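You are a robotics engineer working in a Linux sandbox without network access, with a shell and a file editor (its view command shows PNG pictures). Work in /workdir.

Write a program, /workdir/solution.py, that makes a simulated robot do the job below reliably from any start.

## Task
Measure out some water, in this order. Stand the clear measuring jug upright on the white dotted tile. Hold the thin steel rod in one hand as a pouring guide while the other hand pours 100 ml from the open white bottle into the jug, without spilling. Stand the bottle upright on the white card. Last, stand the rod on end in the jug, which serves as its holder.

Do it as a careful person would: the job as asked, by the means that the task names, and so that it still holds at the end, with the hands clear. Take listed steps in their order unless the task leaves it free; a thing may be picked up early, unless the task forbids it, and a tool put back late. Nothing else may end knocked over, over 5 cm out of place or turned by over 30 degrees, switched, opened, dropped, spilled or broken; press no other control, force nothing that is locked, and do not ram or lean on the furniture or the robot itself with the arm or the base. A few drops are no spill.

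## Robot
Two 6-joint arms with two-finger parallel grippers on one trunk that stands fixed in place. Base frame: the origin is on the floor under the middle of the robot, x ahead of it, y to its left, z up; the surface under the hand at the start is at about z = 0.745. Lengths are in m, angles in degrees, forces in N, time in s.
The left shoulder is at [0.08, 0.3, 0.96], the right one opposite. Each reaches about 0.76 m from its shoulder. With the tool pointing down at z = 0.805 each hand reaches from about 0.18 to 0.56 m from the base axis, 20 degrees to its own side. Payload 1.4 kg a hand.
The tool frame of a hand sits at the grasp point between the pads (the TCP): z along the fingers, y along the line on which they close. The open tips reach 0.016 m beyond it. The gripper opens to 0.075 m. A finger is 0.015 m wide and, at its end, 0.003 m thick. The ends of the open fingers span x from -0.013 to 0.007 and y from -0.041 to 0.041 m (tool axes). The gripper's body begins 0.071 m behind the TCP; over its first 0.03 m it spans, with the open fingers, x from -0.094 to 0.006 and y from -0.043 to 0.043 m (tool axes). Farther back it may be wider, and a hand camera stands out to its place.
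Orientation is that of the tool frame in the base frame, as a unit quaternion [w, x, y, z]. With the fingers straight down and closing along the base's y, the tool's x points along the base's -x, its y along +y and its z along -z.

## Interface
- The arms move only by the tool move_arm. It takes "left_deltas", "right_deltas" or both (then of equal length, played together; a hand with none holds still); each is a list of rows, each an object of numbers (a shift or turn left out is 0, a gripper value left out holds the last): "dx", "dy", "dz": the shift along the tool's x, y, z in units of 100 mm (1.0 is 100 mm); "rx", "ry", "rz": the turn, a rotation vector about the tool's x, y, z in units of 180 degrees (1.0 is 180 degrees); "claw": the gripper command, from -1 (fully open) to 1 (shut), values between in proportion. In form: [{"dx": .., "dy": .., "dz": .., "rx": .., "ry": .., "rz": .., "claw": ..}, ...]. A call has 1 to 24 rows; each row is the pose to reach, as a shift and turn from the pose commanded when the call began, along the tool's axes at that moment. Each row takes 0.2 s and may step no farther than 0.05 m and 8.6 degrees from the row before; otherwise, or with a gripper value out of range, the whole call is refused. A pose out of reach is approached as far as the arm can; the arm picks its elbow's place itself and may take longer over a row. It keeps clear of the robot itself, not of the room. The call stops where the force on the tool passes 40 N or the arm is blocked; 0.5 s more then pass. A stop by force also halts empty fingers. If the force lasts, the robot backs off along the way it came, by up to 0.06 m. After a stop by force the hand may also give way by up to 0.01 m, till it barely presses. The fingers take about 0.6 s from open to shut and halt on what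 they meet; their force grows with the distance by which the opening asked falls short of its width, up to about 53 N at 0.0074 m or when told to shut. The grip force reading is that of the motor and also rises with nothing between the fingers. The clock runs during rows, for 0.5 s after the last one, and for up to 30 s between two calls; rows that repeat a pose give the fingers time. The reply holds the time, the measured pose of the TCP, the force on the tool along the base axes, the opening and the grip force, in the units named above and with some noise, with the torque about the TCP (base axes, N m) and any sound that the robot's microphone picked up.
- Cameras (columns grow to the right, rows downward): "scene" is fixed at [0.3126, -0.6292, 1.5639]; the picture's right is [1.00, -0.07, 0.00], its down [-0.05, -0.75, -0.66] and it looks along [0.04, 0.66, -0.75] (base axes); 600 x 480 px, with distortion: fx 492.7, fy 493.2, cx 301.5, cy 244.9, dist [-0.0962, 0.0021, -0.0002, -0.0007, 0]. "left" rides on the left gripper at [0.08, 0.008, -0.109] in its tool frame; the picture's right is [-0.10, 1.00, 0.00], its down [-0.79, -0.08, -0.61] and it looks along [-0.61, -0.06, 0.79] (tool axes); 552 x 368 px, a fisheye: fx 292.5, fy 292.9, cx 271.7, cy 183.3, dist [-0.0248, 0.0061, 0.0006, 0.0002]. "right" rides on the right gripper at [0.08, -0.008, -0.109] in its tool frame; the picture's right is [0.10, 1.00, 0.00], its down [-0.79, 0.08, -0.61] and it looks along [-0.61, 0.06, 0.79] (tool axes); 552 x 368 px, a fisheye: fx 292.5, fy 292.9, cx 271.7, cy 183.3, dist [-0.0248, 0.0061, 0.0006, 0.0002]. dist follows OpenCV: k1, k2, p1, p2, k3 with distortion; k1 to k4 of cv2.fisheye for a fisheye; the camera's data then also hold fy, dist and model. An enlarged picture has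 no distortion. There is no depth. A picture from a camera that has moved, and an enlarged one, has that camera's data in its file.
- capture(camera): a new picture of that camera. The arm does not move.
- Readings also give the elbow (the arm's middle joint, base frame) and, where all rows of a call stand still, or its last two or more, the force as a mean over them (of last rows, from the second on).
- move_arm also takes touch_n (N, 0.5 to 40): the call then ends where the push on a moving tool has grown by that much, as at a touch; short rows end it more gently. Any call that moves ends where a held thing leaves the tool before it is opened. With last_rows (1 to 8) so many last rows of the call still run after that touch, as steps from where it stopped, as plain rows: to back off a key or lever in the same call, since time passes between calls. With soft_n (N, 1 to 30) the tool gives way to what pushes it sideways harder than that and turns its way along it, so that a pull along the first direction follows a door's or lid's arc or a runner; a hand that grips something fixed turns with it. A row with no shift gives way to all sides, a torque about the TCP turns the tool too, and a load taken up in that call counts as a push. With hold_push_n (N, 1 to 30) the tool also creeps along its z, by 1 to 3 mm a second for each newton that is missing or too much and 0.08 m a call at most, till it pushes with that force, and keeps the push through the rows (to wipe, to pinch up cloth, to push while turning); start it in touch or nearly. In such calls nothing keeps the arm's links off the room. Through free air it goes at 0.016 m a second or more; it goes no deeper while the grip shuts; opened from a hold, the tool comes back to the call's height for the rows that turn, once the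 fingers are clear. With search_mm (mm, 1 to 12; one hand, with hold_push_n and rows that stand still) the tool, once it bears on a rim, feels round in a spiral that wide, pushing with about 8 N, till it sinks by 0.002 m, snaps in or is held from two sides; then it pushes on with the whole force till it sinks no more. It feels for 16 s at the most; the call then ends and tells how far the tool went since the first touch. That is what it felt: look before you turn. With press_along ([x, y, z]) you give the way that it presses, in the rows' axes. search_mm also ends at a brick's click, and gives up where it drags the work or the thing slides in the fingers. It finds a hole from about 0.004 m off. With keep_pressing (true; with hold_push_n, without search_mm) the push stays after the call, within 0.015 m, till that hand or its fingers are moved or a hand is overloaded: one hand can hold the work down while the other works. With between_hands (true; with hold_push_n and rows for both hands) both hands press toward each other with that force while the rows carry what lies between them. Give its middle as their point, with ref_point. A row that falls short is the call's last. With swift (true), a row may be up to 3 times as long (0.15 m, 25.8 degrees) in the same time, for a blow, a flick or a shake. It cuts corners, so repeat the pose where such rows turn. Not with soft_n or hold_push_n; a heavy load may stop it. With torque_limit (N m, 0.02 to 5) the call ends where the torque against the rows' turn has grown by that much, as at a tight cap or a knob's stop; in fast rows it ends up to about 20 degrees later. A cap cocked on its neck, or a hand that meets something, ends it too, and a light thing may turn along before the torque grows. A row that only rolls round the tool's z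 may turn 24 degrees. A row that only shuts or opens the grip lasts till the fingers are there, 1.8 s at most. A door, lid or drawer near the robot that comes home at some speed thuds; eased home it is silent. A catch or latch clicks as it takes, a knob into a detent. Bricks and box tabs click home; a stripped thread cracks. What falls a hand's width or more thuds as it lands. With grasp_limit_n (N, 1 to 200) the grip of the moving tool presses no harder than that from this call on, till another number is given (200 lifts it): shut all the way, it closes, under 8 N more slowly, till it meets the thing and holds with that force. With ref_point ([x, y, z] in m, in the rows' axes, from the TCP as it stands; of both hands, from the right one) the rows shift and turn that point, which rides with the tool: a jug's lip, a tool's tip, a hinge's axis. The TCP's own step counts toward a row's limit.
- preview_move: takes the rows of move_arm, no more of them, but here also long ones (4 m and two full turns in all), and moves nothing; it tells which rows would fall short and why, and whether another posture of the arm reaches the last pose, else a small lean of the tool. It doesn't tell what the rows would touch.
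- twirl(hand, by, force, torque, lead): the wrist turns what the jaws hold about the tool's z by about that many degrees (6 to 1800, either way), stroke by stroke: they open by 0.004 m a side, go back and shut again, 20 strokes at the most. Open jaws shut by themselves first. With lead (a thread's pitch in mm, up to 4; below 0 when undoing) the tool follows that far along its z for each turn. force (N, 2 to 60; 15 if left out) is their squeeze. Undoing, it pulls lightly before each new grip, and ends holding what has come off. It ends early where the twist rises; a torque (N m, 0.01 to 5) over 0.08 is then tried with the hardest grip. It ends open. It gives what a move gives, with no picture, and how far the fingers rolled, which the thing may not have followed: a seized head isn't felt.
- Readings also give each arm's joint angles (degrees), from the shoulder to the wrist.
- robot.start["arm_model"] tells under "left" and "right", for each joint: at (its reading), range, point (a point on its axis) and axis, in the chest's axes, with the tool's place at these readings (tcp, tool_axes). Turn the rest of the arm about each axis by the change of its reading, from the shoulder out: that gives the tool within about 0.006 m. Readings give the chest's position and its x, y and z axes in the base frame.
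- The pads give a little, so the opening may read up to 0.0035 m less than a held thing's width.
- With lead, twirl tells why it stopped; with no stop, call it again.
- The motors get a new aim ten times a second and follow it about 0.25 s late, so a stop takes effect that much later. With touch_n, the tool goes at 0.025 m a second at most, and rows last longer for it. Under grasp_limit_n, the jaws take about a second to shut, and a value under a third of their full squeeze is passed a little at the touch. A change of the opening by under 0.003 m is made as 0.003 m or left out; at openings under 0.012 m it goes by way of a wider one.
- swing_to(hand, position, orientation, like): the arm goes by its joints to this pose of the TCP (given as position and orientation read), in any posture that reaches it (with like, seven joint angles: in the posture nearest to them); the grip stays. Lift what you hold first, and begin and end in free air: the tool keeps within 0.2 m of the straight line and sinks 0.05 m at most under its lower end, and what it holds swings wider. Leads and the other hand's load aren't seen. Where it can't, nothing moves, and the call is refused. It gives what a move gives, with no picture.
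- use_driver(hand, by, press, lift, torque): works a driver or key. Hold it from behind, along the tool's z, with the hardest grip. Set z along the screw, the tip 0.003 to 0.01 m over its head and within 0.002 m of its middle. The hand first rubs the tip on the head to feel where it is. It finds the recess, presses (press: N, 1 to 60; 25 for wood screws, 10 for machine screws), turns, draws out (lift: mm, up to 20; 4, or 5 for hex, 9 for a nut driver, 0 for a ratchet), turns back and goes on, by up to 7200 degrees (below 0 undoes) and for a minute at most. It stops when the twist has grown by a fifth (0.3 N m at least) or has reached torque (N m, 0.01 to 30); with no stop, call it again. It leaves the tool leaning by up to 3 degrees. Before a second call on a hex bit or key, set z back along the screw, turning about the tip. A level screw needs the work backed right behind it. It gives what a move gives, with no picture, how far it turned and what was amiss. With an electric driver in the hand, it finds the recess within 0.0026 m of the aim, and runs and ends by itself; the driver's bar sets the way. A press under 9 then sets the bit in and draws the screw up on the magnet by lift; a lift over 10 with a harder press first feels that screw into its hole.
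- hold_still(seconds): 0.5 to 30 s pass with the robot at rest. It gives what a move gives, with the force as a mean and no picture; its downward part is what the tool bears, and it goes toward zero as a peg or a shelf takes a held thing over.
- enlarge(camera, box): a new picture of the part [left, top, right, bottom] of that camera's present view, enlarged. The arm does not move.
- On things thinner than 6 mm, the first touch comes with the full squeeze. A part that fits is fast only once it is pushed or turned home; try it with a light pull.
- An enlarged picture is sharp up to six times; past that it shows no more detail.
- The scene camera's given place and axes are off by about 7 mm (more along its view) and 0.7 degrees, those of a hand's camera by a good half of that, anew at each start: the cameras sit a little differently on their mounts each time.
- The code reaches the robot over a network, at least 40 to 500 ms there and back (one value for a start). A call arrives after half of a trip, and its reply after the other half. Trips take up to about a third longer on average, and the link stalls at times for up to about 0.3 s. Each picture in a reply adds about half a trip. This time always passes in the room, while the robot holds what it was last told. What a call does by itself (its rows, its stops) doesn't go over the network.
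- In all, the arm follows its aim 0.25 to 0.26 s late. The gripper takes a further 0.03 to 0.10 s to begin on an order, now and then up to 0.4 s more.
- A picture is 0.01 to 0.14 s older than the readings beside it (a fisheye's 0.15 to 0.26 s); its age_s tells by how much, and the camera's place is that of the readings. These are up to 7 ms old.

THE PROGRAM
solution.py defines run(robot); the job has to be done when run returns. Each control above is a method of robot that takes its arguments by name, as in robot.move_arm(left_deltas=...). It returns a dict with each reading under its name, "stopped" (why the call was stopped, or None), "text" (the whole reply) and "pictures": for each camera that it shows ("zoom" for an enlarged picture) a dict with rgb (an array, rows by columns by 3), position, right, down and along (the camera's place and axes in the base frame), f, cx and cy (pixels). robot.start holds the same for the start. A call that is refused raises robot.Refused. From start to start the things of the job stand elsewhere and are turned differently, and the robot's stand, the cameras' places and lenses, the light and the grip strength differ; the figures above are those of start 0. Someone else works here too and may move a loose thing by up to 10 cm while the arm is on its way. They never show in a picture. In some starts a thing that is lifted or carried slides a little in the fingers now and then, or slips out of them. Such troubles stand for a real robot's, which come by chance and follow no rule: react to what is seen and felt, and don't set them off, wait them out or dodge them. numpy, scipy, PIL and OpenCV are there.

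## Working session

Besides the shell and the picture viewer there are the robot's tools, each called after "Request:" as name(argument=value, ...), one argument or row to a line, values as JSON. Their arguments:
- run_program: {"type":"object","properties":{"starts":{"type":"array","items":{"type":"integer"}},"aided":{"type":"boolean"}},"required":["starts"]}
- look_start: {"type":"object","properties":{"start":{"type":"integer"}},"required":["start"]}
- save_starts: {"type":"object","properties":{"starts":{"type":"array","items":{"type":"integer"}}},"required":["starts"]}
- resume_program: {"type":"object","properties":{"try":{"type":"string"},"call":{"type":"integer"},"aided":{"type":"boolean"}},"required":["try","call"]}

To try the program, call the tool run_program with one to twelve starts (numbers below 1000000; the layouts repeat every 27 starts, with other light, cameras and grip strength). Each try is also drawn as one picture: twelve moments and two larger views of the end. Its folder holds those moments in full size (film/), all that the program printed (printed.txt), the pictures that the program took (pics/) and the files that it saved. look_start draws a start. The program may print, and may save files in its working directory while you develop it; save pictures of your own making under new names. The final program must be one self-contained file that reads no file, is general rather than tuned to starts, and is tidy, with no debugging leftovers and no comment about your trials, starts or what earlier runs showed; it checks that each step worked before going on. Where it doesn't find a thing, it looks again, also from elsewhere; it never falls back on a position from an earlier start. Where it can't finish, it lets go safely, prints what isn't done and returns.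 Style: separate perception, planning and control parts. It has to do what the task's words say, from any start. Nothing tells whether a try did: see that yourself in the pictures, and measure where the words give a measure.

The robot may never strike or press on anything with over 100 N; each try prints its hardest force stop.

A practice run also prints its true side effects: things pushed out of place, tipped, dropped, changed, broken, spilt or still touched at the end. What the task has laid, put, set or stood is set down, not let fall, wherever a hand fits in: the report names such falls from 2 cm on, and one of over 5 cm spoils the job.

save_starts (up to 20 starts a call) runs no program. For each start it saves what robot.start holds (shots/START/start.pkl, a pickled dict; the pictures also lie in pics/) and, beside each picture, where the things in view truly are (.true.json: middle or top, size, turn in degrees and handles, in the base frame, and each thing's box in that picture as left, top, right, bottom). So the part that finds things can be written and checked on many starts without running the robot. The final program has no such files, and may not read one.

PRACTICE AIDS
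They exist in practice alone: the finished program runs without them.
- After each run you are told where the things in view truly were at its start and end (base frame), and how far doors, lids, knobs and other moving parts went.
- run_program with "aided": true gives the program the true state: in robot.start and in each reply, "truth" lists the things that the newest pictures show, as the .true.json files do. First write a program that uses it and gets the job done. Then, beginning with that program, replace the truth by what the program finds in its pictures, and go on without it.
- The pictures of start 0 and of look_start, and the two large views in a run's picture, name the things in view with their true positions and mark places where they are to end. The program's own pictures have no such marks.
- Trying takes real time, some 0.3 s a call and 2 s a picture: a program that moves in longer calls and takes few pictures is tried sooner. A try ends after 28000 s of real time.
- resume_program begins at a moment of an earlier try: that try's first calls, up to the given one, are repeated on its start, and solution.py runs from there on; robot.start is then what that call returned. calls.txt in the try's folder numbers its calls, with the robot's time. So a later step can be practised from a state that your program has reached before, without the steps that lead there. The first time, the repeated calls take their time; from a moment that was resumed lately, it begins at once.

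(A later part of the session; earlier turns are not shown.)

```bash
cd /workdir; cat src/44_moves.py src/50_control.py
```

```text
# ======================================================================================
# Planning: the moves of the job
# ======================================================================================

CARRY = 0.028  # things are carried this far above what they stand on
LIFT = {"jug": CARRY + TILE_TOP - BENCH, "bottle": CARRY, "rod": CARRY}
OPENING = {"jug": 0.042, "bottle": FULL_GAP, "rod": 0.03}
WIDTH = {"jug": 0.008, "bottle": 2 * BOTTLE_RADIUS, "rod": 2 * ROD_RADIUS}
# The open hand comes from, and goes back to, so far behind and above its grasp.
APPROACH = {"jug": (0.03, 0.04), "bottle": (0.06, 0), "rod": (0.06, 0)}
# The hand that guides has the rod nearly in line with its fingers; the bend lets it reach farther with the rod upright.
ROD_BEND = rad(15)
ROD_IN_LINE = shift(PAD_DEPTH * UP) @ turn(Y, math.pi + ROD_BEND) @ shift(-ROD_PINCH * UP)
ROD_ENTRY = 0.05  # the rod goes this far along its axis to come to the bottle's lip
ROD_RELEASE = 0.022  # the opening that lets go of it inside the jug
# Grasps of the bottle, the handiest first: pitch, height, roll.
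BOTTLE_GRASPS = ((25, 0.08, 0), (20, 0.085, 0), (15, 0.09, 0), (30, 0.08, 0),
                 (25, 0.085, 180), (35, 0.08, 180), (38, 0.072, 0))
POUR_TILTS = rad([0, 25, 45, 68, 83, 98])


def best_first(scores, count):
    """Indices of the best scores, as far as they are positive."""
    order = np.argsort(-scores.ravel())[:count]
    return [np.unravel_index(k, scores.shape) for k in order if scores.flat[k] > 0]


def liking(room, wish, ample=0.025):
    """Score that is positive where there is any room, and weighs more room against other wishes."""
    return np.where(room > 0.002, 1 + np.minimum(room, ample) / ample + 0.1 * wish, 0)


def loaded(space, name, in_hand):
    return space.with_hand(WIDTH[name], placed(in_hand, BALLS[name]))


def plan_jug_grasp(space, jug, target):
    """Score and pose (in the jug's frame) of the best pinch on the rim that can take the jug to the target."""
    angle, side, pitch = grid(rad(np.r_[-150:-44:15, 45:151:15]), (-1, 1), rad([22, 30, 45, 60, 75, 90]))
    # Fingers that come in flat overlap the curved wall mostly behind the TCP.
    ahead, height = np.interp(pitch, rad([22, 30, 45]), [0.012, 0.007, 0]), JUG_HEIGHT - 0.015
    grasps = (turn(Z, angle) @ shift([jug_radius(height), 0, height]) @ turn(Y, JUG_TAPER)
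              @ tool_pose(np.outer(side * ahead, [0, 1, 0]), side * math.pi / 2, pitch))
    opened, lifted = space.with_hand(OPENING["jug"]), raised(jug, LIFT["jug"]) @ grasps
    room = np.minimum(opened.room_to_approach(jug @ grasps, *APPROACH["jug"]), opened.room(lifted))
    last_resort = (pitch < rad(25)) | (np.abs(angle) > rad(140))
    scores = liking(room, pitch - np.abs(np.cos(angle))) * np.where(last_resort, 0.1, 1)
    found = []
    for detours, count in ((False, len(scores)), (True, 20)):
        for index in best_first(scores, count):
            plan = plan_set_down(space, "jug", inverse(grasps[index]), lifted[index], target, detours)
            if plan:
                found.append((plan[0] + scores[index], grasps[index]))
                if detours or len(found) == 30:
                    break
        if any(score > 2.7 for score, _ in found):
            break
    return max(found, key=lambda entry: entry[0], default=None)


def resting_poses(space, name, in_hand, start, target):
    """Scores and poses of the tool, best first, for standing a held thing on the target."""
    yaws = rad(np.arange(-180, 180, 7.5))
    tools = shift(target) @ turn(Z, yaws) @ inverse(in_hand)
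    room = np.minimum(space.with_hand(OPENING[name]).room_to_approach(tools, *APPROACH[name]),
                      loaded(space, name, in_hand).room(raised(tools, CARRY)))
    # The jug's handle is to point away from where the bottle will pour.
    wish = np.minimum(3 * np.cos(yaws - rad(90)), 0.5) if name == "jug" else 0
    scores = liking(room, wish - norm(difference(tools, start)[0]), 0.02)
    return [(scores[index], tools[index]) for index in best_first(scores, 10)[::2]]


def plan_set_down(space, name, in_hand, start, target, detours=True):
    """Score, final pose of the tool and the way to above it, for standing a held thing on the target; or None."""
    carrying, choices = loaded(space, name, in_hand), resting_poses(space, name, in_hand, start, target)
    for roundabout in sorted({False, detours}):
        for score, tool in choices:
            way = carrying.level_way(start, raised(tool, CARRY), roundabout)
            if way:
                return score - 0.4 * roundabout, tool, way
    return None


def rod_pinch(rods, pitch, roll, along=ROD_PINCH):
    """Tool that pinches the rod, pitched towards its foot, with the fingers closing level."""
    azimuth = np.arctan2(-rods[..., 1, 2], -rods[..., 0, 2])
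    return backed(tool_pose(rods[..., :3, 3] + along * rods[..., :3, 2], azimuth, pitch, roll), PAD_DEPTH)


def rod_raising(rods, pitch, roll, count):
    """Poses of the tool that swing a loosely pinched rod into line with the fingers.

    The rod's foot stays on the bench while its other end is lifted and the hand then tips over.
    """
    rise, slope = rad(42) + ROD_BEND * np.array([roll == 0, roll != 0])
    stage = np.linspace(0, 2, count)
    rises = np.interp(stage, [0, 1, 2], [0, rad(42), rise])
    pitches = np.interp(stage, [0, 1, 2], [pitch, math.pi / 2, slope])
    lifted = rods[..., None, :, :] @ shift([ROD_FOOT, 0, 0]) @ turn(Y, -rises) @ shift([-ROD_FOOT, 0, 0])
    return rod_pinch(lifted, pitches, roll)


def room_to_pinch(space, tools):
    """The room for pinching the lying rod, for which the fingertips go down to the bench."""
    above = space.with_hand(OPENING["rod"]).room_to_approach(raised(tools, 0.014), *APPROACH["rod"])
    return np.minimum(above, 0.2 * space.model.slack(space.model.solve(tools)))


def room_to_raise(space, rods, pitch, roll):
    tools = rod_raising(rods, pitch, roll, 7)
    after = np.concatenate([tools[..., 1:, :, :], raised(tools[..., -1:, :, :], CARRY)], -3)
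    return np.minimum(room_to_pinch(space, tools[..., 0, :, :]), space.with_hand(WIDTH["rod"]).room(after).min(-1))


ROD_GRASPS = list(zip(*grid(rad([90, 78, 102]), (0, math.pi))))


def plan_rod_raising(space, rod):
    """Poses of the tool from the pinch to the raised rod, or None if there is no room for that where it lies."""
    scores = np.array([liking(room_to_raise(space, rod, pitch, roll) - 0.003, -8 * abs(pitch - math.pi / 2), 0.008)
                       for pitch, roll in ROD_GRASPS])
    return rod_raising(rod, *ROD_GRASPS[scores.argmax()], 25) if scores.max() > 0 else None


def plan_rod_shift(space, scene):
    """Pinch on the rod, and the way to a place on the bench where there is room to raise it; or None."""
    rod = scene["rod"]
    x, y, yaw = grid(scene.bench_edge + np.arange(0.08, 0.32, 0.04), np.arange(0.05, 0.42, 0.04),
                     rad(np.arange(0, 360, 20)))
    places = lying_rod(np.c_[x, y], yaw)
    room = np.maximum(*(room_to_raise(space, places, math.pi / 2, roll) for roll in (0, math.pi)))
    ends = places[:, None] @ np.array([(0, 0, 0, 1), (0, 0, ROD_LENGTH, 1)])[:, :, None]
    room = np.where(ends[:, :, 0, 0].min(1) > scene.bench_edge + 0.05, room, 0)
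    grasps = list(zip(*grid(rad([90, 78, 102, 66, 114]), (0, math.pi), (0.07, 0.04, 0.1, ROD_PINCH))))
    rooms = np.array([room_to_pinch(space, rod_pinch(rod, *grasp)) for grasp in grasps])
    for (choice,) in best_first(liking(rooms, -np.arange(len(grasps)) / 10, 0.012), 10):
        pinch, tools = rod_pinch(rod, *grasps[choice]), rod_pinch(places, *grasps[choice])
        carrying = loaded(space, "rod", inverse(pinch) @ rod)
        spin, way = difference(tools, pinch)
        fits = np.min([room, room_to_pinch(space, tools), carrying.room(raised(tools, 0.012))], 0)
        for index in best_first(liking(fits - 0.006, -norm(spin) - 8 * norm(way), 0.004), 10):
            way = carrying.level_way(raised(pinch, CARRY), raised(tools[index], CARRY))
            if way:
                return pinch, tools[index], way
    return None


def plan_rod_rest(space, jug, in_hand):
    """Poses of the tool with the rod over the jug, and standing inside it, about to lean on the wall; or None."""
    carrying, opened = loaded(space, "rod", in_hand), space.with_hand(ROD_RELEASE)
    bearing, gap, spin = grid(rad(np.arange(0, 360, 10)), (0.01, 0.014, 0.02), rad(np.arange(0, 360, 15)))
    for margin, lean in zip(*grid((0.006, 0.003), rad([11, 15, 19, 23, 26, 29]))):
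        out = JUG_RIM - ROD_RADIUS - gap - (JUG_HEIGHT - JUG_FLOOR) * np.tan(lean)
        rods = leaning_rod(jug[:3, 3] + out[:, None] * heading(bearing), bearing, lean)
        tools = rods @ turn(Z, spin) @ inverse(in_hand)
        room = np.minimum(opened.room_to_approach(tools, *APPROACH["rod"]), carrying.room(raised(tools, CARRY)))
        for (index,) in best_first((room >= margin) * (1 + room - 2 * gap), 30):
            for more, inward in zip(*grid(rad([0, 10, 20, 30]), (0.08, 0.04, 0))):
                mouth = jug[:3, 3] + (JUG_HEIGHT + 0.012) * UP + (out[index] - inward * more) * heading(bearing[index])
                entry = leaning_rod(mouth, bearing[index], lean + more) @ turn(Z, spin[index]) @ inverse(in_hand)
                way_in = line(entry, raised(tools[index], CARRY))
                if carrying.room(entry) > 2 * margin and carrying.room(way_in).min() > margin - 0.001:
                    return entry, tools[index]
    return None


@dataclass
class Pour:
    """How the bottle is tipped over the jug."""
    mouth: np.ndarray  # the middle of the jug's mouth
    bearing: float  # the way in which the bottle points
    back: float  # how far its lip stays short of the middle

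    def bottle(self, tilt):
        """The bottle's pose at this tilt; upright, it stands off beside the jug."""
        rise = np.interp(tilt, rad([0, 40, 68]), [0.01, 0.025, 0])
        clear = (self.height + rise) * np.sin(tilt) - (BOTTLE_RADIUS - BOTTLE_LIP + 0.012)
        back = np.maximum(JUG_RIM - clear / np.maximum(np.cos(tilt), 1e-3), self.back)
        return (shift(self.mouth) @ turn(Z, self.bearing) @ shift(np.stack([-back, 0 * back, self.height + rise], -1))
                @ turn(Y, tilt) @ shift([-BOTTLE_LIP, 0, -BOTTLE_HEIGHT]))

    @property
    def height(self):
        return (BOTTLE_RADIUS - BOTTLE_LIP + 0.012 + (JUG_RIM - self.back) * math.cos(rad(68))) / math.sin(rad(68))

    @property
    def lip(self):
        return self.mouth + self.height * UP - self.back * heading(self.bearing)


def pours(space, jug, in_hand):
    """Ways of pouring, best first: score, the pour, and the bottle's pose in the hand turned about its axis to suit."""
    carrying, found = loaded(space, "bottle", in_hand), []
    across = math.atan2(*inverse(in_hand)[1::-1, 2])
    spins = rad(np.arange(-90, 91, 7.5))
    turned = in_hand @ turn(Z, across - spins + math.pi / 2)
    for bearing, back in zip(*grid(rad(np.arange(40, 171, 10)), (-0.012, 0.003, 0.018))):
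        pour = Pour(jug[:3, 3] + JUG_HEIGHT * UP, bearing, back)
        room = carrying.room(pour.bottle(POUR_TILTS)[:, None] @ inverse(turned))
        scores = liking(room.min(0), -np.abs(spins - rad(20)), 0.012)
        found += [(scores[index], pour, turned[index]) for index in best_first(scores, 2)]
    return sorted(found, key=lambda entry: -entry[0])


def dots_in_sight(model, tools, dots, blockers):
    """How many of the tile's dots the hand's camera sees from these poses of the tool."""
    cameras = tools @ model.mount
    local = (dots - cameras[:, None, :3, 3]) @ cameras[:, :3, :3]
    in_picture = (np.abs(np.arctan2(local[..., :2], local[..., 2:])) < rad([46, 32])).all(-1)
    return (in_picture & in_sight(cameras[:, :3, 3], dots, blockers)).sum(-1)


def guide_pose(pour, slant, veer, spin, below):
    """The rod just before the lip, with so much of it below, slanting so that the water falls onto it."""
    frame = shift(pour.lip + (ROD_RADIUS + 0.003) / np.cos(slant)[..., None] * heading(pour.bearing))
    return frame @ turn(Z, pour.bearing + veer) @ turn(Y, slant) @ turn(Z, spin) @ shift(np.outer(-below, UP))


def plan_guide(space, pouring, pour, bottle_in_hand, rod_in_hand, dots):
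    """Score and pose of the hand that holds the rod to the bottle's lip and sees the dots under the jug."""
    slant, veer, spin, below = grid(rad([18, 26, 34, 42]), rad([-36, -18, 0, 18, 36]),
                                    rad(np.arange(0, 360, 15)), (0.084, 0.096))
    rods = guide_pose(pour, slant, veer, spin, below)
    tools = rods @ inverse(rod_in_hand)
    bottles = pour.bottle(POUR_TILTS)
    others = [pouring.as_obstacle(joints) for joints in pouring.model.solve(bottles @ inverse(bottle_in_hand))]
    room = loaded(space, "rod", rod_in_hand).room_to_approach(tools, ROD_ENTRY)
    good = np.flatnonzero(room > 0.002)
    if len(good):
        room[good] = np.minimum(room[good], space.with_hand(WIDTH["rod"]).with_obstacles(*others).room(tools[good]))
    found = []
    for index in best_first(liking(room, -8 * slant - np.abs(veer), 0.007), 40):
        blockers = [others[3], others[-1], cluster(placed(rods[index], ROD_BALLS)),
                    cluster(placed(tools[index], hand_balls(WIDTH["rod"])[len(PALM_BALLS):]))]
        seen = dots_in_sight(space.model, tools[index][None], dots, blockers)[0]
        sight = (tools[index] @ space.model.mount)[:3, 3] - dots.mean(0)
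        oblique = min(norm(sight[:2]) / sight[2], 0.29)  # water displaces the dots more when they are seen from aside
        if seen >= 14:
            merit = seen / 5 + 14 * oblique - 8 * slant[index] - abs(veer[index])
            found.append((liking(room[index], merit, 0.007), tools[index]))
    return max(found, key=lambda entry: entry[0], default=None)


def guided_pours(guiding, pouring, jug, bottle_in_hand, rod_in_hand, dots):
    """Plans, best first: the pour, the bottle's pose in the hand turned to suit it, and the guiding hand's pose."""
    plans = []
    for score, pour, turned in pours(pouring, jug, bottle_in_hand)[:40]:
        guide = plan_guide(guiding, loaded(pouring, "bottle", turned), pour, turned, rod_in_hand, dots)
        if guide:
            plans.append((score + guide[0], pour, turned, guide[1]))
        if len(plans) >= 8:
            break
    return [plan[1:] for plan in sorted(plans, key=lambda plan: -plan[0])]


def bottle_grasps(space, bottle, card):
    """Poses of the tool that grip the bottle, first those that are best for standing it on the card."""
    yaws, plans = rad(np.arange(-180, 180, 5)), []
    for rank, (pitch, height, roll) in enumerate(BOTTLE_GRASPS):
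        grasp = tool_pose(height * UP, 0, rad(pitch), rad(roll))
        tools = shift(bottle[:3, 3]) @ turn(Z, yaws) @ grasp
        room = space.with_hand(FULL_GAP).room_to_approach(tools, *APPROACH["bottle"])
        joints = np.nan_to_num(space.model.solve(tools))
        scores = liking(room, -np.abs(joints[:, 4]) - 0.7 * rank, 0.015)
        if scores.max() > 0:
            tool = tools[scores.argmax()]
            rests = resting_poses(space, "bottle", inverse(grasp), tool, card)
            plans.append((scores.max() + (rests[0][0] if rests else -1), tool))
    return [tool for _, tool in sorted(plans, key=lambda plan: -plan[0])]


def bottle_holds(tilts):
    """Millilitres that the bottle can hold at these tilts."""
    heights = np.arange(0.003, BOTTLE_HEIGHT, 0.002)
    radii = np.interp(heights, [0.126, 0.163], [BOTTLE_RADIUS - 0.001, BOTTLE_LIP - 0.001])
    level = ((BOTTLE_HEIGHT - heights) / np.tan(np.asarray(tilts))[..., None] - BOTTLE_LIP + 0.001) / radii
    level = np.clip(level, -1, 1)
    return 1e6 * 0.002 * (radii ** 2 * (np.arccos(-level) + level * np.sqrt(1 - level ** 2))).sum(-1)


def tilt_to_pour(tilt, millilitres):
    """The tilt at which a bottle that is brim-full at this tilt has lost so much."""
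    tilts = np.linspace(rad(30), POUR_TILTS[-1], 200)
    return float(np.interp(millilitres - bottle_holds(tilt), -bottle_holds(tilts), tilts))


# ======================================================================================
# Control
# ======================================================================================

MAX_ROWS = 24
LIGHT_GRIP = 1.5  # newtons; a rod held like this swings by its own weight
JOINT_LAG = rad([0.16, 0.36, 0.34, 0.25, 0.28, 0.22])  # how far friction makes a moving joint trail


class Link:
    """The robot's calls, and its newest readings."""

    def __init__(self, robot):
        self.robot, self.readings = robot, robot.start
        self.on_stop = []

    def call(self, name, **arguments):
        try:
            reply = getattr(self.robot, name)(**arguments)
        except self.robot.Refused as refusal:
            raise Trouble(f"the robot refused {name}: {refusal}") from None
        if "left_position" in reply:
            self.readings = reply
        fell_short = [remark for remark in reply["text"].splitlines() if "out of reach" in remark]
        reason = reply.get("stopped") or " ".join(fell_short)
        if reason:
            self.readings = self.robot.hold_still(seconds=0.5)
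            for notify in self.on_stop:
                notify(reason)
            raise Trouble(f"{name}: {reason}")
        return reply

    def wait(self, seconds):
        self.call("hold_still", seconds=seconds)


class Arm:
    """Moves one arm to true poses, and takes pictures with its camera."""

    def __init__(self, link, name):
        self.link, self.name = link, name
        picture = link.call("capture", camera=name)["pictures"][name]
        self.model = ArmModel(name, inverse(self.read_pose()) @ camera_pose(picture))
        self.held, self.in_hand = None, None  # what the hand holds, and that thing's pose in the tool frame
        self.slipped = False
        self.start_afresh()
        link.on_stop.append(self.note_stop)

    def note_stop(self, reason):
        if f"{self.name} hand" in reason or not any(f"{name} hand" in reason for name in SIDES):
            self.slipped |= "left the tool" in reason
            self.start_afresh()

    def start_afresh(self):
        self.command = self.read_pose()
        self.trim = np.zeros(6)  # added to the joint angles to work off what friction and load leave
        self.drift = np.zeros(6)  # the way in which each joint last moved, from -1 to 1

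    def reading(self, what):
        return self.link.readings[f"{self.name}_{what}"]

    def read_pose(self):
        pose = shift(self.reading("position"))
        pose[:3, :3] = Rotation.from_quat(np.roll(self.reading("orientation"), -1)).as_matrix()
        return pose

    @property
    def gap(self):
        return self.reading("finger_gap")

    @property
    def joints(self):
        return self.model.true_joints(self.read_pose())

    @property
    def pose(self):
        return self.model.tool(self.joints)

    @property
    def wanted(self):
        """The joint angles that the present command is meant to give."""
        return self.model.true_joints(self.command) - self.trim - self.drift * JOINT_LAG

    @property
    def aim(self):
        return self.model.tool(self.wanted)

    def has(self, name):
        """Whether the fingers are closed to the width of this thing."""
        return not self.slipped and -0.005 < self.gap - WIDTH[name] < 0.006

    def balls(self):
        load = [placed(self.in_hand, BALLS[self.held])] if self.held else []
        return np.vstack([hand_balls(self.gap), *load])

    def send(self, commands, gap=None, **options):
        """Play commanded poses, one a row."""
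        for first in range(0, len(commands), MAX_ROWS):
            part = commands[first:first + MAX_ROWS]
            steps = inverse(self.command) @ part
            values = np.c_[steps[:, :3, 3] * 10, rotation_vector(steps) / math.pi]
            rows = [dict(zip(("dx", "dy", "dz", "rx", "ry", "rz"), map(float, row))) for row in values]
            if gap is not None:
                rows[0]["claw"] = float(np.clip(1 - 2 * gap / FULL_GAP, -1, 1))
            self.link.call("move_arm", **{f"{self.name}_deltas": rows}, **options)
            self.command = part[-1]

    def follow(self, postures, step, swing, trim=None):
        """Pass through closely spaced joint postures, at no more than this step and swing a row."""
        trim = self.trim if trim is None else trim
        aims = np.vstack([self.wanted + self.trim, postures + trim])
        tools = self.model.tool(aims)
        spin, way = difference(tools[1:], tools[:-1])
        effort = np.max([norm(way) / step, norm(spin) / swing, np.abs(np.diff(aims, axis=0)).max(1) / rad(9)], 0)
        progress = np.r_[0, np.cumsum(effort + 1e-9)]
        count = math.ceil(progress[-1])
        # Half steps at both ends make for a soft start and stop, and a last row of rest for sharp pictures.
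        marks = np.r_[0, (np.arange(count) + 0.5) / count, 1, 1] * progress[-1]
        aims = np.stack([np.interp(marks, progress, angles) for angles in aims.T], 1)
        drifts = [self.drift]
        for move in np.diff(aims, axis=0):
            drifts.append(np.clip(drifts[-1] + move / rad(0.12), -1, 1))
        self.send(self.model.read_tool(aims + np.array(drifts) * JOINT_LAG)[1:])
        self.trim, self.drift = trim, drifts[-1]

    def travel(self, route):
        """Go through free air by way of these joint postures."""
        corners = [self.wanted + self.trim, *route]
        postures = np.vstack([np.linspace(a, b, int(np.abs(b - a).max() / 0.02) + 2)[1:]
                              for a, b in zip(corners, corners[1:])])
        self.follow(postures, 0.034, rad(6.2), np.zeros(6))

    def glide(self, *poses, step=0.02, swing=rad(5)):
        """Take the tool along straight lines through these true poses."""
        postures = self.model.solve(polyline([self.aim, *poses]))
        if not np.isfinite(postures).all():
            raise Trouble(f"a pose is out of the {self.name} arm's reach")
        self.follow(postures, step, swing)

    def haul(self, *poses):
        """Glide with a load, in short stages, so that it does not sag on the way."""
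        for pose in polyline([self.aim, *poses], 0.07, rad(25)):
            self.glide(pose)
            self.settle(0.004, 3)

    def settle(self, tolerance=0.0012, tries=4):
        """Work off the lag that friction and load leave."""
        wanted = self.wanted
        for _ in range(tries):
            spin, way = difference(self.model.tool(wanted), self.pose)
            if norm(way) < tolerance and norm(spin) < 8 * tolerance:
                return
            self.follow(wanted[None], 0.01, rad(3), np.clip(self.trim + 0.8 * (wanted - self.joints), -0.05, 0.05))

    def relax(self):
        """Stop pushing against the joints' friction, which would make them creep."""
        self.send(self.model.read_tool(self.wanted + self.trim)[None])
        self.drift = np.zeros(6)

    def grip(self, gap, force=200):
        self.send(np.array([self.command] * 3), gap, grasp_limit_n=force)

    def look(self):
        for _ in range(3):
            picture = self.link.call("capture", camera=self.name)["pictures"][self.name]
            view = View(picture, self.model, self.gap)
            if norm(view.read_tool[:3, 3] - self.reading("position")) < 0.001:
                break
            self.link.wait(0.5)
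        return view

    def zoom(self, wide, points):
        picture = self.link.call("enlarge", camera=self.name, box=wide.box_round(points))["pictures"]["zoom"]
        return View(picture, self.model, self.gap)
```

```bash
cd /workdir; cat src/54_cell.py; cat dev/plan4.py; cat dev/rec.py
```

```text
# ======================================================================================
# Control: both arms at the bench
# ======================================================================================


class Cell:
    """Moves the arms among the things, and keeps track of where these are."""

    def __init__(self, robot):
        self.link = Link(robot)
        self.link.wait(0.5)
        self.arms = [Arm(self.link, name) for name in SIDES]
        self.left, self.right = self.arms
        self.scene = Scene()
        self.taken_from = {}
        self.aloft = False

    def other(self, arm):
        return self.right if arm is self.left else self.left

    def free_arms(self):
        return [arm for arm in self.arms if not arm.held]

    def nearest(self, place):
        return max(self.free_arms(), key=lambda arm: SIDES[arm.name] * place[1])

    def body(self, arm):
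        return Space(arm.model, arm.balls(), []).as_obstacle(arm.joints)

    def space(self, arm, without=(), alone=False):
        others = [] if alone else [self.body(self.other(arm))]
        return Space(arm.model, arm.balls(), obstacles(self.scene, without) + others)

    def airspace(self, arm, high=False):
        """The space for quick moves, well away from the other arm; high keeps above all that may be on the bench."""
        layer = [block([0.15, -0.5, 0], [2, 0.55, BENCH + BOTTLE_HEIGHT + 0.005])] if high else []
        return self.space(arm, alone=True).with_obstacles(widened(self.body(self.other(arm)), 0.03), *layer)

    def route(self, arm, posture, high=False):
        spaces = [self.airspace(arm, high)]
        if arm.held:
            spaces.insert(0, spaces[0].with_obstacles(brink(self.scene.bench_edge)))
        routes = (space.route(arm.joints, posture, margin) for margin in (0.035, 0.02, 0.008) for space in spaces)
        return next(filter(None, routes), None)

    def go(self, arm, posture):
        route = self.route(arm, posture)
        if not route:
            raise Trouble(f"the {arm.name} arm finds no way")
        arm.travel(route)

    def park_pose(self, arm):
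        side = SIDES[arm.name]
        if arm.held:
            return tool_pose([self.scene.bench_edge + 0.1, 0.3 * side, 1.02], -rad(35) * side, rad(50))
        return tool_pose([0.27, 0.33 * side, 1.0], -rad(20) * side, rad(78))

    def park(self, arm):
        """Take an empty hand, or the one with the rod, out of the way."""
        if arm.held in (None, "rod"):
            self.go(arm, arm.model.solve(self.park_pose(arm)))

    def lift_off(self):
        """Take the hands up from where they start: the left one under the cupboard, the right one over the bottle."""
        pose = self.left.pose
        pose[0, 3] = min(pose[0, 3], 0.28)
        self.left.glide(pose, self.park_pose(self.left))
        pose = self.right.pose
        pose[0, 3], pose[2, 3] = min(pose[0, 3], 0.48), 0.93
        self.right.glide(pose, tool_pose([pose[0, 3], -0.32, 1.0], 0, rad(75)), self.park_pose(self.right))
        self.aloft = True

    # ---------------------------------------------------------------- looking

    def viewpoints(self, arm, target, radius, distances, name=None, high=False, elevations=(35, 88)):
        """Postures from which the arm's camera has a clear view of a ball round the target."""
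        postures = self.airspace(arm, high).viewpoints(target, radius, distances, rad(elevations))
        if len(postures):
            eyes = (arm.model.tool(postures) @ arm.model.mount)[:, :3, 3]
            blockers = self.space(arm, [name, "tile", "jug"]).obstacles[1:]
            seen = in_sight(eyes, ring(target, 0.6 * radius, 6), blockers).sum(1)
            postures = postures[seen >= min(6, np.percentile(seen, 70))]
        return postures

    def tour(self, arm, postures, high=False):
        """Yields a wide view from each of the postures to which there is a way."""
        for posture in postures:
            route = self.route(arm, posture, high)
            if route:
                arm.travel(route)
                yield arm.look()

    def survey(self, arms, count=1):
        """Wide views of the whole bench, taken from above all that may stand on it."""
        views = []
        for arm in arms:
            self.park(arm)
            for y in np.array([0.22, 0.02, -0.15])[:2 + (len(arms) == 1)] * SIDES[arm.name]:
                target = np.array([self.scene.bench_edge + 0.22, y, BENCH])
                postures = self.viewpoints(arm, target, 0.1, (0.3, 0.5), high=True)
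                views += self.tour(arm, varied(postures, arm.joints, count), high=True)
            self.park(arm)
        return views

    def observe(self, arm, name, count=2):
        """Wide and enlarged views of a thing from different sides."""
        other = self.other(arm)
        held = other.held == name
        target = middle_of(name, other.pose @ other.in_hand if held else self.scene[name])
        radius = {"jug": 0.11, "bottle": 0.1}.get(name, 0.085)
        elevations = (0, 30) if held and name == "rod" else (35, 88)
        views = []
        for _ in range(3):
            postures = self.viewpoints(arm, target, radius, (0.22, 0.45), name, elevations=elevations)
            for wide in self.tour(arm, arm_views(arm.model, postures, arm.joints, target, count - len(views) // 2)):
                across = radius * wide.pose[:3, :2].T
                views += [wide, arm.zoom(wide, target + np.vstack([across, -across]))]
            if len(views) == 2 * count:
                break
        return views

    def sight_tile(self, arm, place, count):
        """Views of the tile from varied postures: the wide ones, and the enlarged ones with the dots' pose."""
        postures = self.viewpoints(arm, place, 0.06, (0.25, 0.42), "tile", high=True)
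        views, sightings = [], []
        for wide in self.tour(arm, varied(postures, arm.joints, count), high=True):
            views.append(wide)
            close = arm.zoom(wide, ring(place, 0.09))
            dots = find_dots(close, place)
            if dots is not None:
                sightings.append((close, dots))
        return views, sightings

    def search_tile(self, views):
        """Look closely at the white patches in these views. Returns a sighting of the tile's dots, or None."""
        for place in white_patches(views, self.scene, 3):
            arm = self.nearest(place)
            sightings = self.sight_tile(arm, place, 1)[1]
            self.park(arm)
            if sightings:
                return sightings[0]
        return None

    def calibrate(self, place):
        """Learn the arms' errors from views of the tile. Returns the wide views taken on the way."""
        views, sightings = [], []
        for arm in self.arms:
            wide, close = self.sight_tile(arm, place, 10)
            self.park(arm)
            if len(close) < 7:
                raise Trouble(f"the {arm.name} camera saw the tile too seldom")
            views, sightings = views + wide, sightings + close
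        for _ in range(4):
            dots, misfits = calibrate([arm.model for arm in self.arms], sightings)
            if misfits.max() < 2.5:
                break
            del sightings[misfits.argmax()]
        else:
            raise Trouble("the views of the tile do not agree")
        for view in views + [view for view, _ in sightings]:
            view.locate()
        self.scene.poses["tile"] = tile_from_dots(dots, [view for view, _ in sightings])
        return views

    def get_bearings(self):
        """Find the bench and the tile, calibrate the arms, and find everything else."""
        if not self.aloft:
            self.lift_off()
        self.scene.poses.clear()
        views = [arm.look() for arm in self.arms]
        # Till the arms are calibrated, the furniture is taken to be nearer than it seems.
        self.scene.bench_edge = max(NEAREST_BENCH, (find_bench_edge(views) or 0) - 0.05)
        views += self.survey(self.arms)
        sighting = self.search_tile(views) or self.search_tile(self.survey(self.arms, 2))
        if sighting is None:
            raise Trouble("the tile is not to be seen")
        views += self.calibrate(np.array([*sighting[1][:2, 3], TILE_TOP]))
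        for view in views:
            view.locate()
        self.scene.bench_edge = find_bench_edge(views) or self.scene.bench_edge
        for name in ("bottle", "card", "rod", "jug"):
            self.search(name, views)
        cap = find_cap(views, self.scene)
        if cap is not None:
            self.scene.poses["cap"] = cap

    def search(self, name, views=()):
        """Look for a thing on the whole bench, in these views and if need be in new ones."""
        rest = Scene(self.scene.bench_edge, {other: pose for other, pose in self.scene.poses.items() if other != name})
        for count in (1, 2, 3, 0):
            pose, match = find(name, views, rest) if views else (None, 0)
            if match > GOOD_MATCH[name]:
                self.scene.poses[name] = jug_turn(views, pose) if name == "jug" else pose
                return
            if count:
                views = self.survey(self.free_arms(), count)
        raise Trouble(f"the {name} is not to be seen")

    def locate(self, name, arm):
        """Find exactly where a thing is now."""
        for _ in range(4):
            before, views = self.scene[name], self.observe(arm, name, 3 if name == "jug" else 2)
            pose, match = find(name, views, self.scene) if views else (None, 0)
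            if match < GOOD_MATCH[name]:
                self.search(name)
                continue
            if name == "jug":
                pose = jug_turn(views, pose, before if name in self.taken_from else None)
            self.scene.poses[name] = pose
            if apart(name, pose, before) < 0.025:
                return
        raise Trouble(f"the {name} is not where it seemed to be")

    def locate_tile(self, arm):
        before = self.scene["tile"]
        for _ in range(3):
            for view in self.observe(arm, "tile", 1)[::-1]:
                dots = find_dots(view, before[:3, 3])
                if dots is not None:
                    self.scene.poses["tile"] = tile_from_dots(dots, [view], before)
                    return
        sighting = self.search_tile(self.survey(self.free_arms()))
        if sighting is None:
            raise Trouble("the tile is not to be seen")
        self.scene.poses["tile"] = tile_from_dots(sighting[1], [sighting[0]])

    # ---------------------------------------------------------------- handling

    def take(self, arm, name, tool):
        """Grip a thing with the tool at this pose."""
        pose, ready = self.scene[name], arm.model.solve(backed(tool, *APPROACH[name]))
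        arm.grip(OPENING[name])
        self.go(arm, ready)
        if not still_there(name, [arm.look()], self.scene):
            self.locate(name, arm)
            if apart(name, self.scene[name], pose) > 0.004:
                raise Trouble(f"the {name} is no longer where it was")
            self.go(arm, ready)
        arm.glide(blend(arm.aim, tool, 0.5))
        arm.settle(0.002, 2)
        arm.glide(tool, step=0.008)
        arm.settle()
        self.taken_from[name] = self.scene.poses.pop(name)
        arm.held, arm.in_hand = name, inverse(tool) @ pose
        arm.grip(0)
        if not arm.has(name):
            raise Trouble(f"the fingers did not close on the {name}")

    def check_hold(self, arm):
        """Make sure that the hand still has its thing, and see how that sits in the fingers. Returns the match."""
        views, helper = [], self.other(arm)
        if arm.held != "bottle":  # the hand's own camera looks along the rod and sees little of the jug
            views = self.observe(helper, arm.held)
            self.park(helper)
            if not views:
                raise Trouble(f"the {helper.name} camera gets no view of the {arm.held}")
        own = arm.look()
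        if not arm.has(arm.held):
            raise Trouble(f"the {arm.held} has left the hand")
        in_hand, match = find_in_hand(arm.held, [own, *views], own.tool, arm.in_hand)
        if match > 0.7 * GOOD_MATCH[arm.held]:
            arm.in_hand = in_hand
        return match

    def lift(self, arm):
        arm.glide(raised(arm.aim, LIFT[arm.held]), step=0.01)
        arm.settle(0.003)

    def plan_carry(self, arm, place):
        return plan_set_down(self.space(arm), arm.held, arm.in_hand, arm.aim, place)

    def carry(self, arm, place):
        """Take the held thing upright to above this place. Returns the pose that it is to have there."""
        plan = self.plan_carry(arm, place)
        if plan is None:
            raise Trouble(f"there is no way to carry the {arm.held} to its place")
        arm.haul(*plan[2])
        return plan[1] @ arm.in_hand

    def set_down(self, arm, pose, opening=None):
        """Lower the held thing to where it rests at this pose, and let go of it."""
        tool = pose @ inverse(arm.in_hand)
        arm.glide(raised(tool, 0.008), step=0.012)
        arm.settle()
        arm.glide(raised(tool, -0.002), step=0.003)
        arm.settle(0.0025, 2)
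        self.let_go(arm, pose, opening)

    def let_go(self, arm, pose, opening=None):
        """Open the hand and draw it back from its thing, which stays at this pose."""
        name = arm.held
        arm.held, arm.slipped, self.scene.poses[name] = None, False, pose
        arm.grip(opening or OPENING[name])
        away = backed(arm.aim, *APPROACH[name])
        arm.glide(away if np.isfinite(arm.model.solve(away)).all() else raised(arm.aim, 0.02))

    def put_back(self, arm):
        """Return the held thing to where it was taken from."""
        pose = self.taken_from[arm.held]
        if arm.held != "rod":
            return self.set_down(arm, self.carry(arm, pose[:3, 3]))
        tools = plan_rod_raising(self.space(arm), pose)
        if tools is None or tilt_of(arm.in_hand) < rad(120):
            self.go(arm, arm.model.solve(raised(pose @ inverse(arm.in_hand), CARRY)))
            return self.set_down(arm, pose)
        self.go(arm, arm.model.solve(raised(tools[-1], CARRY)))
        arm.glide(tools[-1], step=0.01)
        arm.grip(0, LIGHT_GRIP)
        arm.glide(*tools[::-1], step=0.012, swing=rad(4))
        self.let_go(arm, pose)

    def recover(self):
        """After trouble: see what the hands still hold, and draw back from what they have lost."""
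        for arm in self.arms:
            if arm.held and not arm.slipped:
                arm.grip(0)
            if arm.held and not arm.has(arm.held):
                self.let_go(arm, self.scene.landing(arm.held, arm.pose @ arm.in_hand))
            arm.slipped = False
        for arm in self.free_arms():
            self.park(arm)


from plan3 import *
def arm_ob(h,tool,gap,name=None,ih=None):
    s=Space(M[h],hand_balls(gap),[]);s=loaded(s,name,ih) if name else s
    return s.as_obstacle(M[h].solve(tool))
def whole(sc):
    t=time.time();out=[]
    J={h:plan_jug_grasp(sp(h,sc,['jug']),sc['jug'],sc.place('tile')) for h in SIDES}
    if not any(J.values()): return ['JUG FAIL']
    h=max(J,key=lambda h:J[h][0]+.3*(h=='left') if J[h] else 0);g=J[h][1];Q=plan_set_down(sp(h,sc,['jug']),'jug',inverse(g),raised(sc["jug"],LIFT["jug"])@g,sc.place('tile'))
    if Q is None: return ['JUGWAY FAIL']
    sc.poses['jug']=Q[1]@inverse(g);out+=[h[0]]
    S=sp('left',sc,['rod']);R=plan_rod_raising(S,sc['rod'])
    if R is None:
        Q=plan_rod_shift(S,sc);out+=['shift', 'FAIL' if Q is None else f'{norm(difference(Q[0],Q[1])[1]):.2f}']
    del sc.poses['rod']
    S=sp('right',sc,['bottle']);Ts=bottle_grasps(S,sc['bottle'],sc.place('card'))
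    if not Ts: return out+['GRASP FAIL']
    bp=sc.poses.pop('bottle');dots=apply(sc.dots(),TILE_DOTS);dots=dots[norm(dots-sc.place('jug'))<.04]
    best=None
    for k,T in enumerate(Ts):
        P=guided_pours(sp('left',sc,[],False),sp('right',sc,[],False),sc['jug'],inverse(T)@bp,ROD_IN_LINE,dots)
        if best is None or len(P)>len(best[1]): best=(T,P,k)
        if len(P)>=3: break
    T,P,k=best;out+=[f'grasp#{k} {np.degrees(math.asin(-T[2,2])):.0f} {"up" if T[2,0]>0 else "dn"} n{len(P)}']
    if not P: return out+['POUR FAIL']
    pour,b2,G=P[0];e=(G@M['left'].mount)[:3,3]-sc.place('jug');inc=np.degrees(math.atan2(norm(e[:2]),e[2]));rod=G@ROD_IN_LINE;out+=[f'bearing {np.degrees(pour.bearing):.0f} slant {np.degrees(tilt_of(rod)):.0f} inc {inc:.0f} room {loaded(sp("left",sc,[],False),"rod",ROD_IN_LINE).room(G[None])[0]:.3f}']
    L=loaded(sp('left',sc,[],False),'rod',ROD_IN_LINE);out+=[f'entry {L.room(line(G,backed(G,ROD_ENTRY))).min():.3f}']
    S=loaded(sp('right',sc,[],False),'bottle',b2).with_obstacles(arm_ob('left',backed(G,ROD_ENTRY),.011,'rod',ROD_IN_LINE))
    up=pour.bottle(0.)@inverse(b2);w=S.level_way(raised(T,CARRY),up);out+=['way',len(w) if w else 'FAIL']
    Q=plan_set_down(S,'bottle',b2,up,sc.place('card'));out+=['card',f'{Q[0]:.1f} {len(Q[2])}' if Q else 'FAIL']
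    sc.poses['bottle']=shift(sc.place('card'))
    Q=plan_rod_rest(sp('left',sc),sc['jug'],ROD_IN_LINE)
    if Q is None: out+=['rest FAIL']
    else:
        a,r=np.array(Q)@ROD_IN_LINE;top=apply(r,[0,0,.143]);out+=[f'rest lean {np.degrees(tilt_of(r)):.0f}/{np.degrees(tilt_of(a)):.0f} gap {JUG_RIM-ROD_RADIUS-norm((top-sc.place("jug"))[:2]):.3f}']
    return out+[f'{time.time()-t:.1f}s']
if __name__=='__main__':
  for s in (map(int,sys.argv[1:]) if len(sys.argv)>1 else range(27)): print(s,*whole(scene_of(s)),flush=True)


# ---- dev recorder
import pickle as _pickle, time as _time, os as _os, traceback as _tb
np.set_printoptions(precision=4,suppress=True,linewidth=170)
_REC={'views':[],'calls':0,'truth':None,'tag':'','t':0,'off':np.zeros(3)}
_N=dict(jug='measuring jug',tile='calibration tile',bottle='water bottle',card='index card',rod='extension bar',cap='bottle cap')
_call=Link.call
def _rec_call(self,name,**a):
    _REC['calls']+=1
    try: r=_call(self,name,**a)
    except Trouble as e:
        j=_REC.get('job');_p('  [stop]',e,j and [(np.degrees(a.joints).round().tolist(),a.held) for a in j.arms],j and Space(j.left.model,j.left.balls(),[j.body(j.right)]).clearance(j.left.joints).round(3));raise
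    _REC['t']=r.get('time',_REC.get('t'))
    if r.get('truth'):
        _REC['truth']={**(_REC['truth'] or {}),**{t['name']:dict(t,call=_REC['calls']) for t in r['truth']}}
    if 'sound' in r['text'] or 'hear' in r['text']: _p('  [sound]',_REC['calls'],[l for l in r['text'].split('\n') if 'sound' in l or 'hear' in l])
    return r
Link.call=_rec_call
_vinit=View.__init__
def _rec_view(self,picture,model,gap):
    _vinit(self,picture,model,gap)
    p={k:v for k,v in picture.items() if k!='rgb'};p['png']=cv2.imencode('.png',picture['rgb'])[1];j=_REC.get('job')
    self.index=len(_REC['views'])
    _REC['views'].append(dict(picture=p,hand=model.name,gap=gap,errors=model.errors.copy(),mount=model.read_mount,truth=_REC['truth'],call=_REC['calls'],tag=_REC['tag'],t=_REC.get('t'),
        scene=j and dict(j.scene.poses),edge=j and j.scene.bench_edge,held=j and {a.name:(a.held,a.in_hand,a.pose) for a in j.arms}))
View.__init__=_rec_view
def _vs(name,pose):
    "believed middle minus truth (mm), after the gauge offset"
    t=(_REC['truth'] or {}).get(_N[name])
    if not t: return ''
    m=middle_of(name,pose)+(pose[:3,0]*.0143 if name=='jug' else 0)
    yaw=np.degrees(math.atan2(pose[1,2],pose[0,2]) if name=='rod' else yaw_of(pose))
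    return f"err {((m-_REC['off']-t['centre'])*1e3).round(0)} yaw {yaw:.0f}/{t['yaw']:.0f} tilt {np.degrees(tilt_of(pose)):.1f}/{t['tilt']}"+('' if t.get('call')==_REC['calls'] else ' (old)')
def _wrap(owner,n,after=None):
    f=getattr(owner,n) if not isinstance(owner,dict) else owner[n]
    def g(*a,**k):
        r=f(*a,**k);after(r,*a);return r
    setattr(owner,n,g) if not isinstance(owner,dict) else owner.__setitem__(n,g)
_LOG=[];_print=print
def _p(*a): _LOG.append(' '.join(map(str,(f"[{_REC['calls']} t{_REC['t']:.0f} v{len(_REC['views'])-1}]",*a))))
def print(*a): _print(*a);_p(*a)
_G=globals()
_wrap(_G,'find',lambda r,n,v,s:_p('find',n,len(v),f'{r[1]:.2f}',_vs(n,r[0])))
_wrap(_G,'jug_turn',lambda r,*a:_p('  turn',_vs('jug',r)))
_wrap(_G,'find_in_hand',lambda r,n,v,tool,g:_p('in hand',n,f'{r[1]:.2f}','change',(difference(r[0],g)[1]*1e3).round(1),np.degrees(difference(r[0],g)[0]).round(1),_vs(n,tool@r[0])))
_wrap(_G,'calibrate',lambda r,m,s:_p('calibrate',len(s),r[1].max().round(1),np.median(r[1]).round(1)))
def _tile(r,*a):
    if _REC['truth'] and not _REC['off'].any(): _REC['off']=np.r_[r[:2,3]-_REC['truth'][_N['tile']]['centre'][:2],0]
    _p('tile',_REC['off'].round(4),_vs('tile',r))
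_wrap(_G,'tile_from_dots',_tile)
_wrap(Arm,'grip',lambda r,a,*k:_p('grip',a.name,k,a.gap,a.reading('grip_force'),a.reading('wrist_force')))
_wrap(WaterGauge,'__init__',lambda r,g,*a:_p('gauge usable',g.usable.sum()))
_wrap(WaterGauge,'level',lambda r,g,rd,pat:r is not None and _p('level',f"tilt {np.degrees(tilt_of(_REC['job'].right.aim@_REC['job'].right.in_hand)):.1f}",f'{jug_volume(r):.1f} ml',[f'{jug_volume(d):.1f}/{s*1e3:.3f}' for d,s in rd]))
_wrap(_G,'find_rod_in_jug',lambda r,v,j:_p('rod in jug',f'{r[1]:.2f}',_vs('rod',r[0])))
_wrap(_G,'still_there',lambda r,n,v,s:_p('still there',n,r))
_wrap(_G,'plan_rod_shift',lambda r,*a:_p('rod shift',r is not None))
_wrap(_G,'plan_rod_rest',lambda r,s,j,ih:_p('rod rest',r and np.degrees(tilt_of(np.array(r)@ih)).round()))
_wrap(Job,'choose_pour',lambda r,j:_p('pour',f'bearing {np.degrees(r[0].bearing):.0f} back {r[0].back} slant {np.degrees(tilt_of(r[1]@j.left.in_hand)):.0f}','bottle',np.degrees(tilt_of(j.right.in_hand)).round(),j.right.pose[2,0].round(1)))
for _n in ('get_bearings','stand_jug','take_rod','take_bottle','line_up','dose','stand_bottle','stand_rod'): _wrap(Job,_n,lambda r,j,*a,n=_n:_p('== done',n))
_settle=Arm.settle
def _rsettle(self,*a):
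    w=self.aim;e=lambda:(difference(self.pose,w)[1]*1e3).round().astype(int).tolist();b=e();_settle(self,*a)
    if self.held and max(map(abs,b))>5: _p('  settle',self.name,self.held,b,e())
Arm.settle=_rsettle
_ginit=Cell.__init__
def _init(self,robot): _ginit(self,robot);_REC['job']=self
Cell.__init__=_init
_run=run
def run(robot):
    t=_time.time()
    if robot.start.get('truth'): _REC['truth']={x['name']:x for x in robot.start['truth']}
    try: _run(robot)
    except Exception: print(_tb.format_exc())
    finally:
        open('log.txt','w').write('\n'.join(_LOG)+'\n');_pickle.dump(_REC['views'],open('views.pkl','wb'));print('real time',round(_time.time()-t),'cpu',round(_time.process_time()),'calls',_REC['calls'],'pictures',len(_REC['views']),'MB',__import__('resource').getrusage(0).ru_maxrss//1024)
_sroute=Space.route
def _rroute(self,a,b,m):
    r=_sroute(self,a,b,m)
    if not r: _p('  no route',self.model.name,len(self.hand),len(self.obstacles),m,self.clearance([a,b]).round(3))
    return r
Space.route=_rroute
_agrip=Arm.grip
def _rgrip(self,*a):
    if a==(0,) and self.held=='rod' and self.gap<.013: _p('  before firm grip',self.gap,self.reading('grip_force'))
    _agrip(self,*a)
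Arm.grip=_rgrip
```

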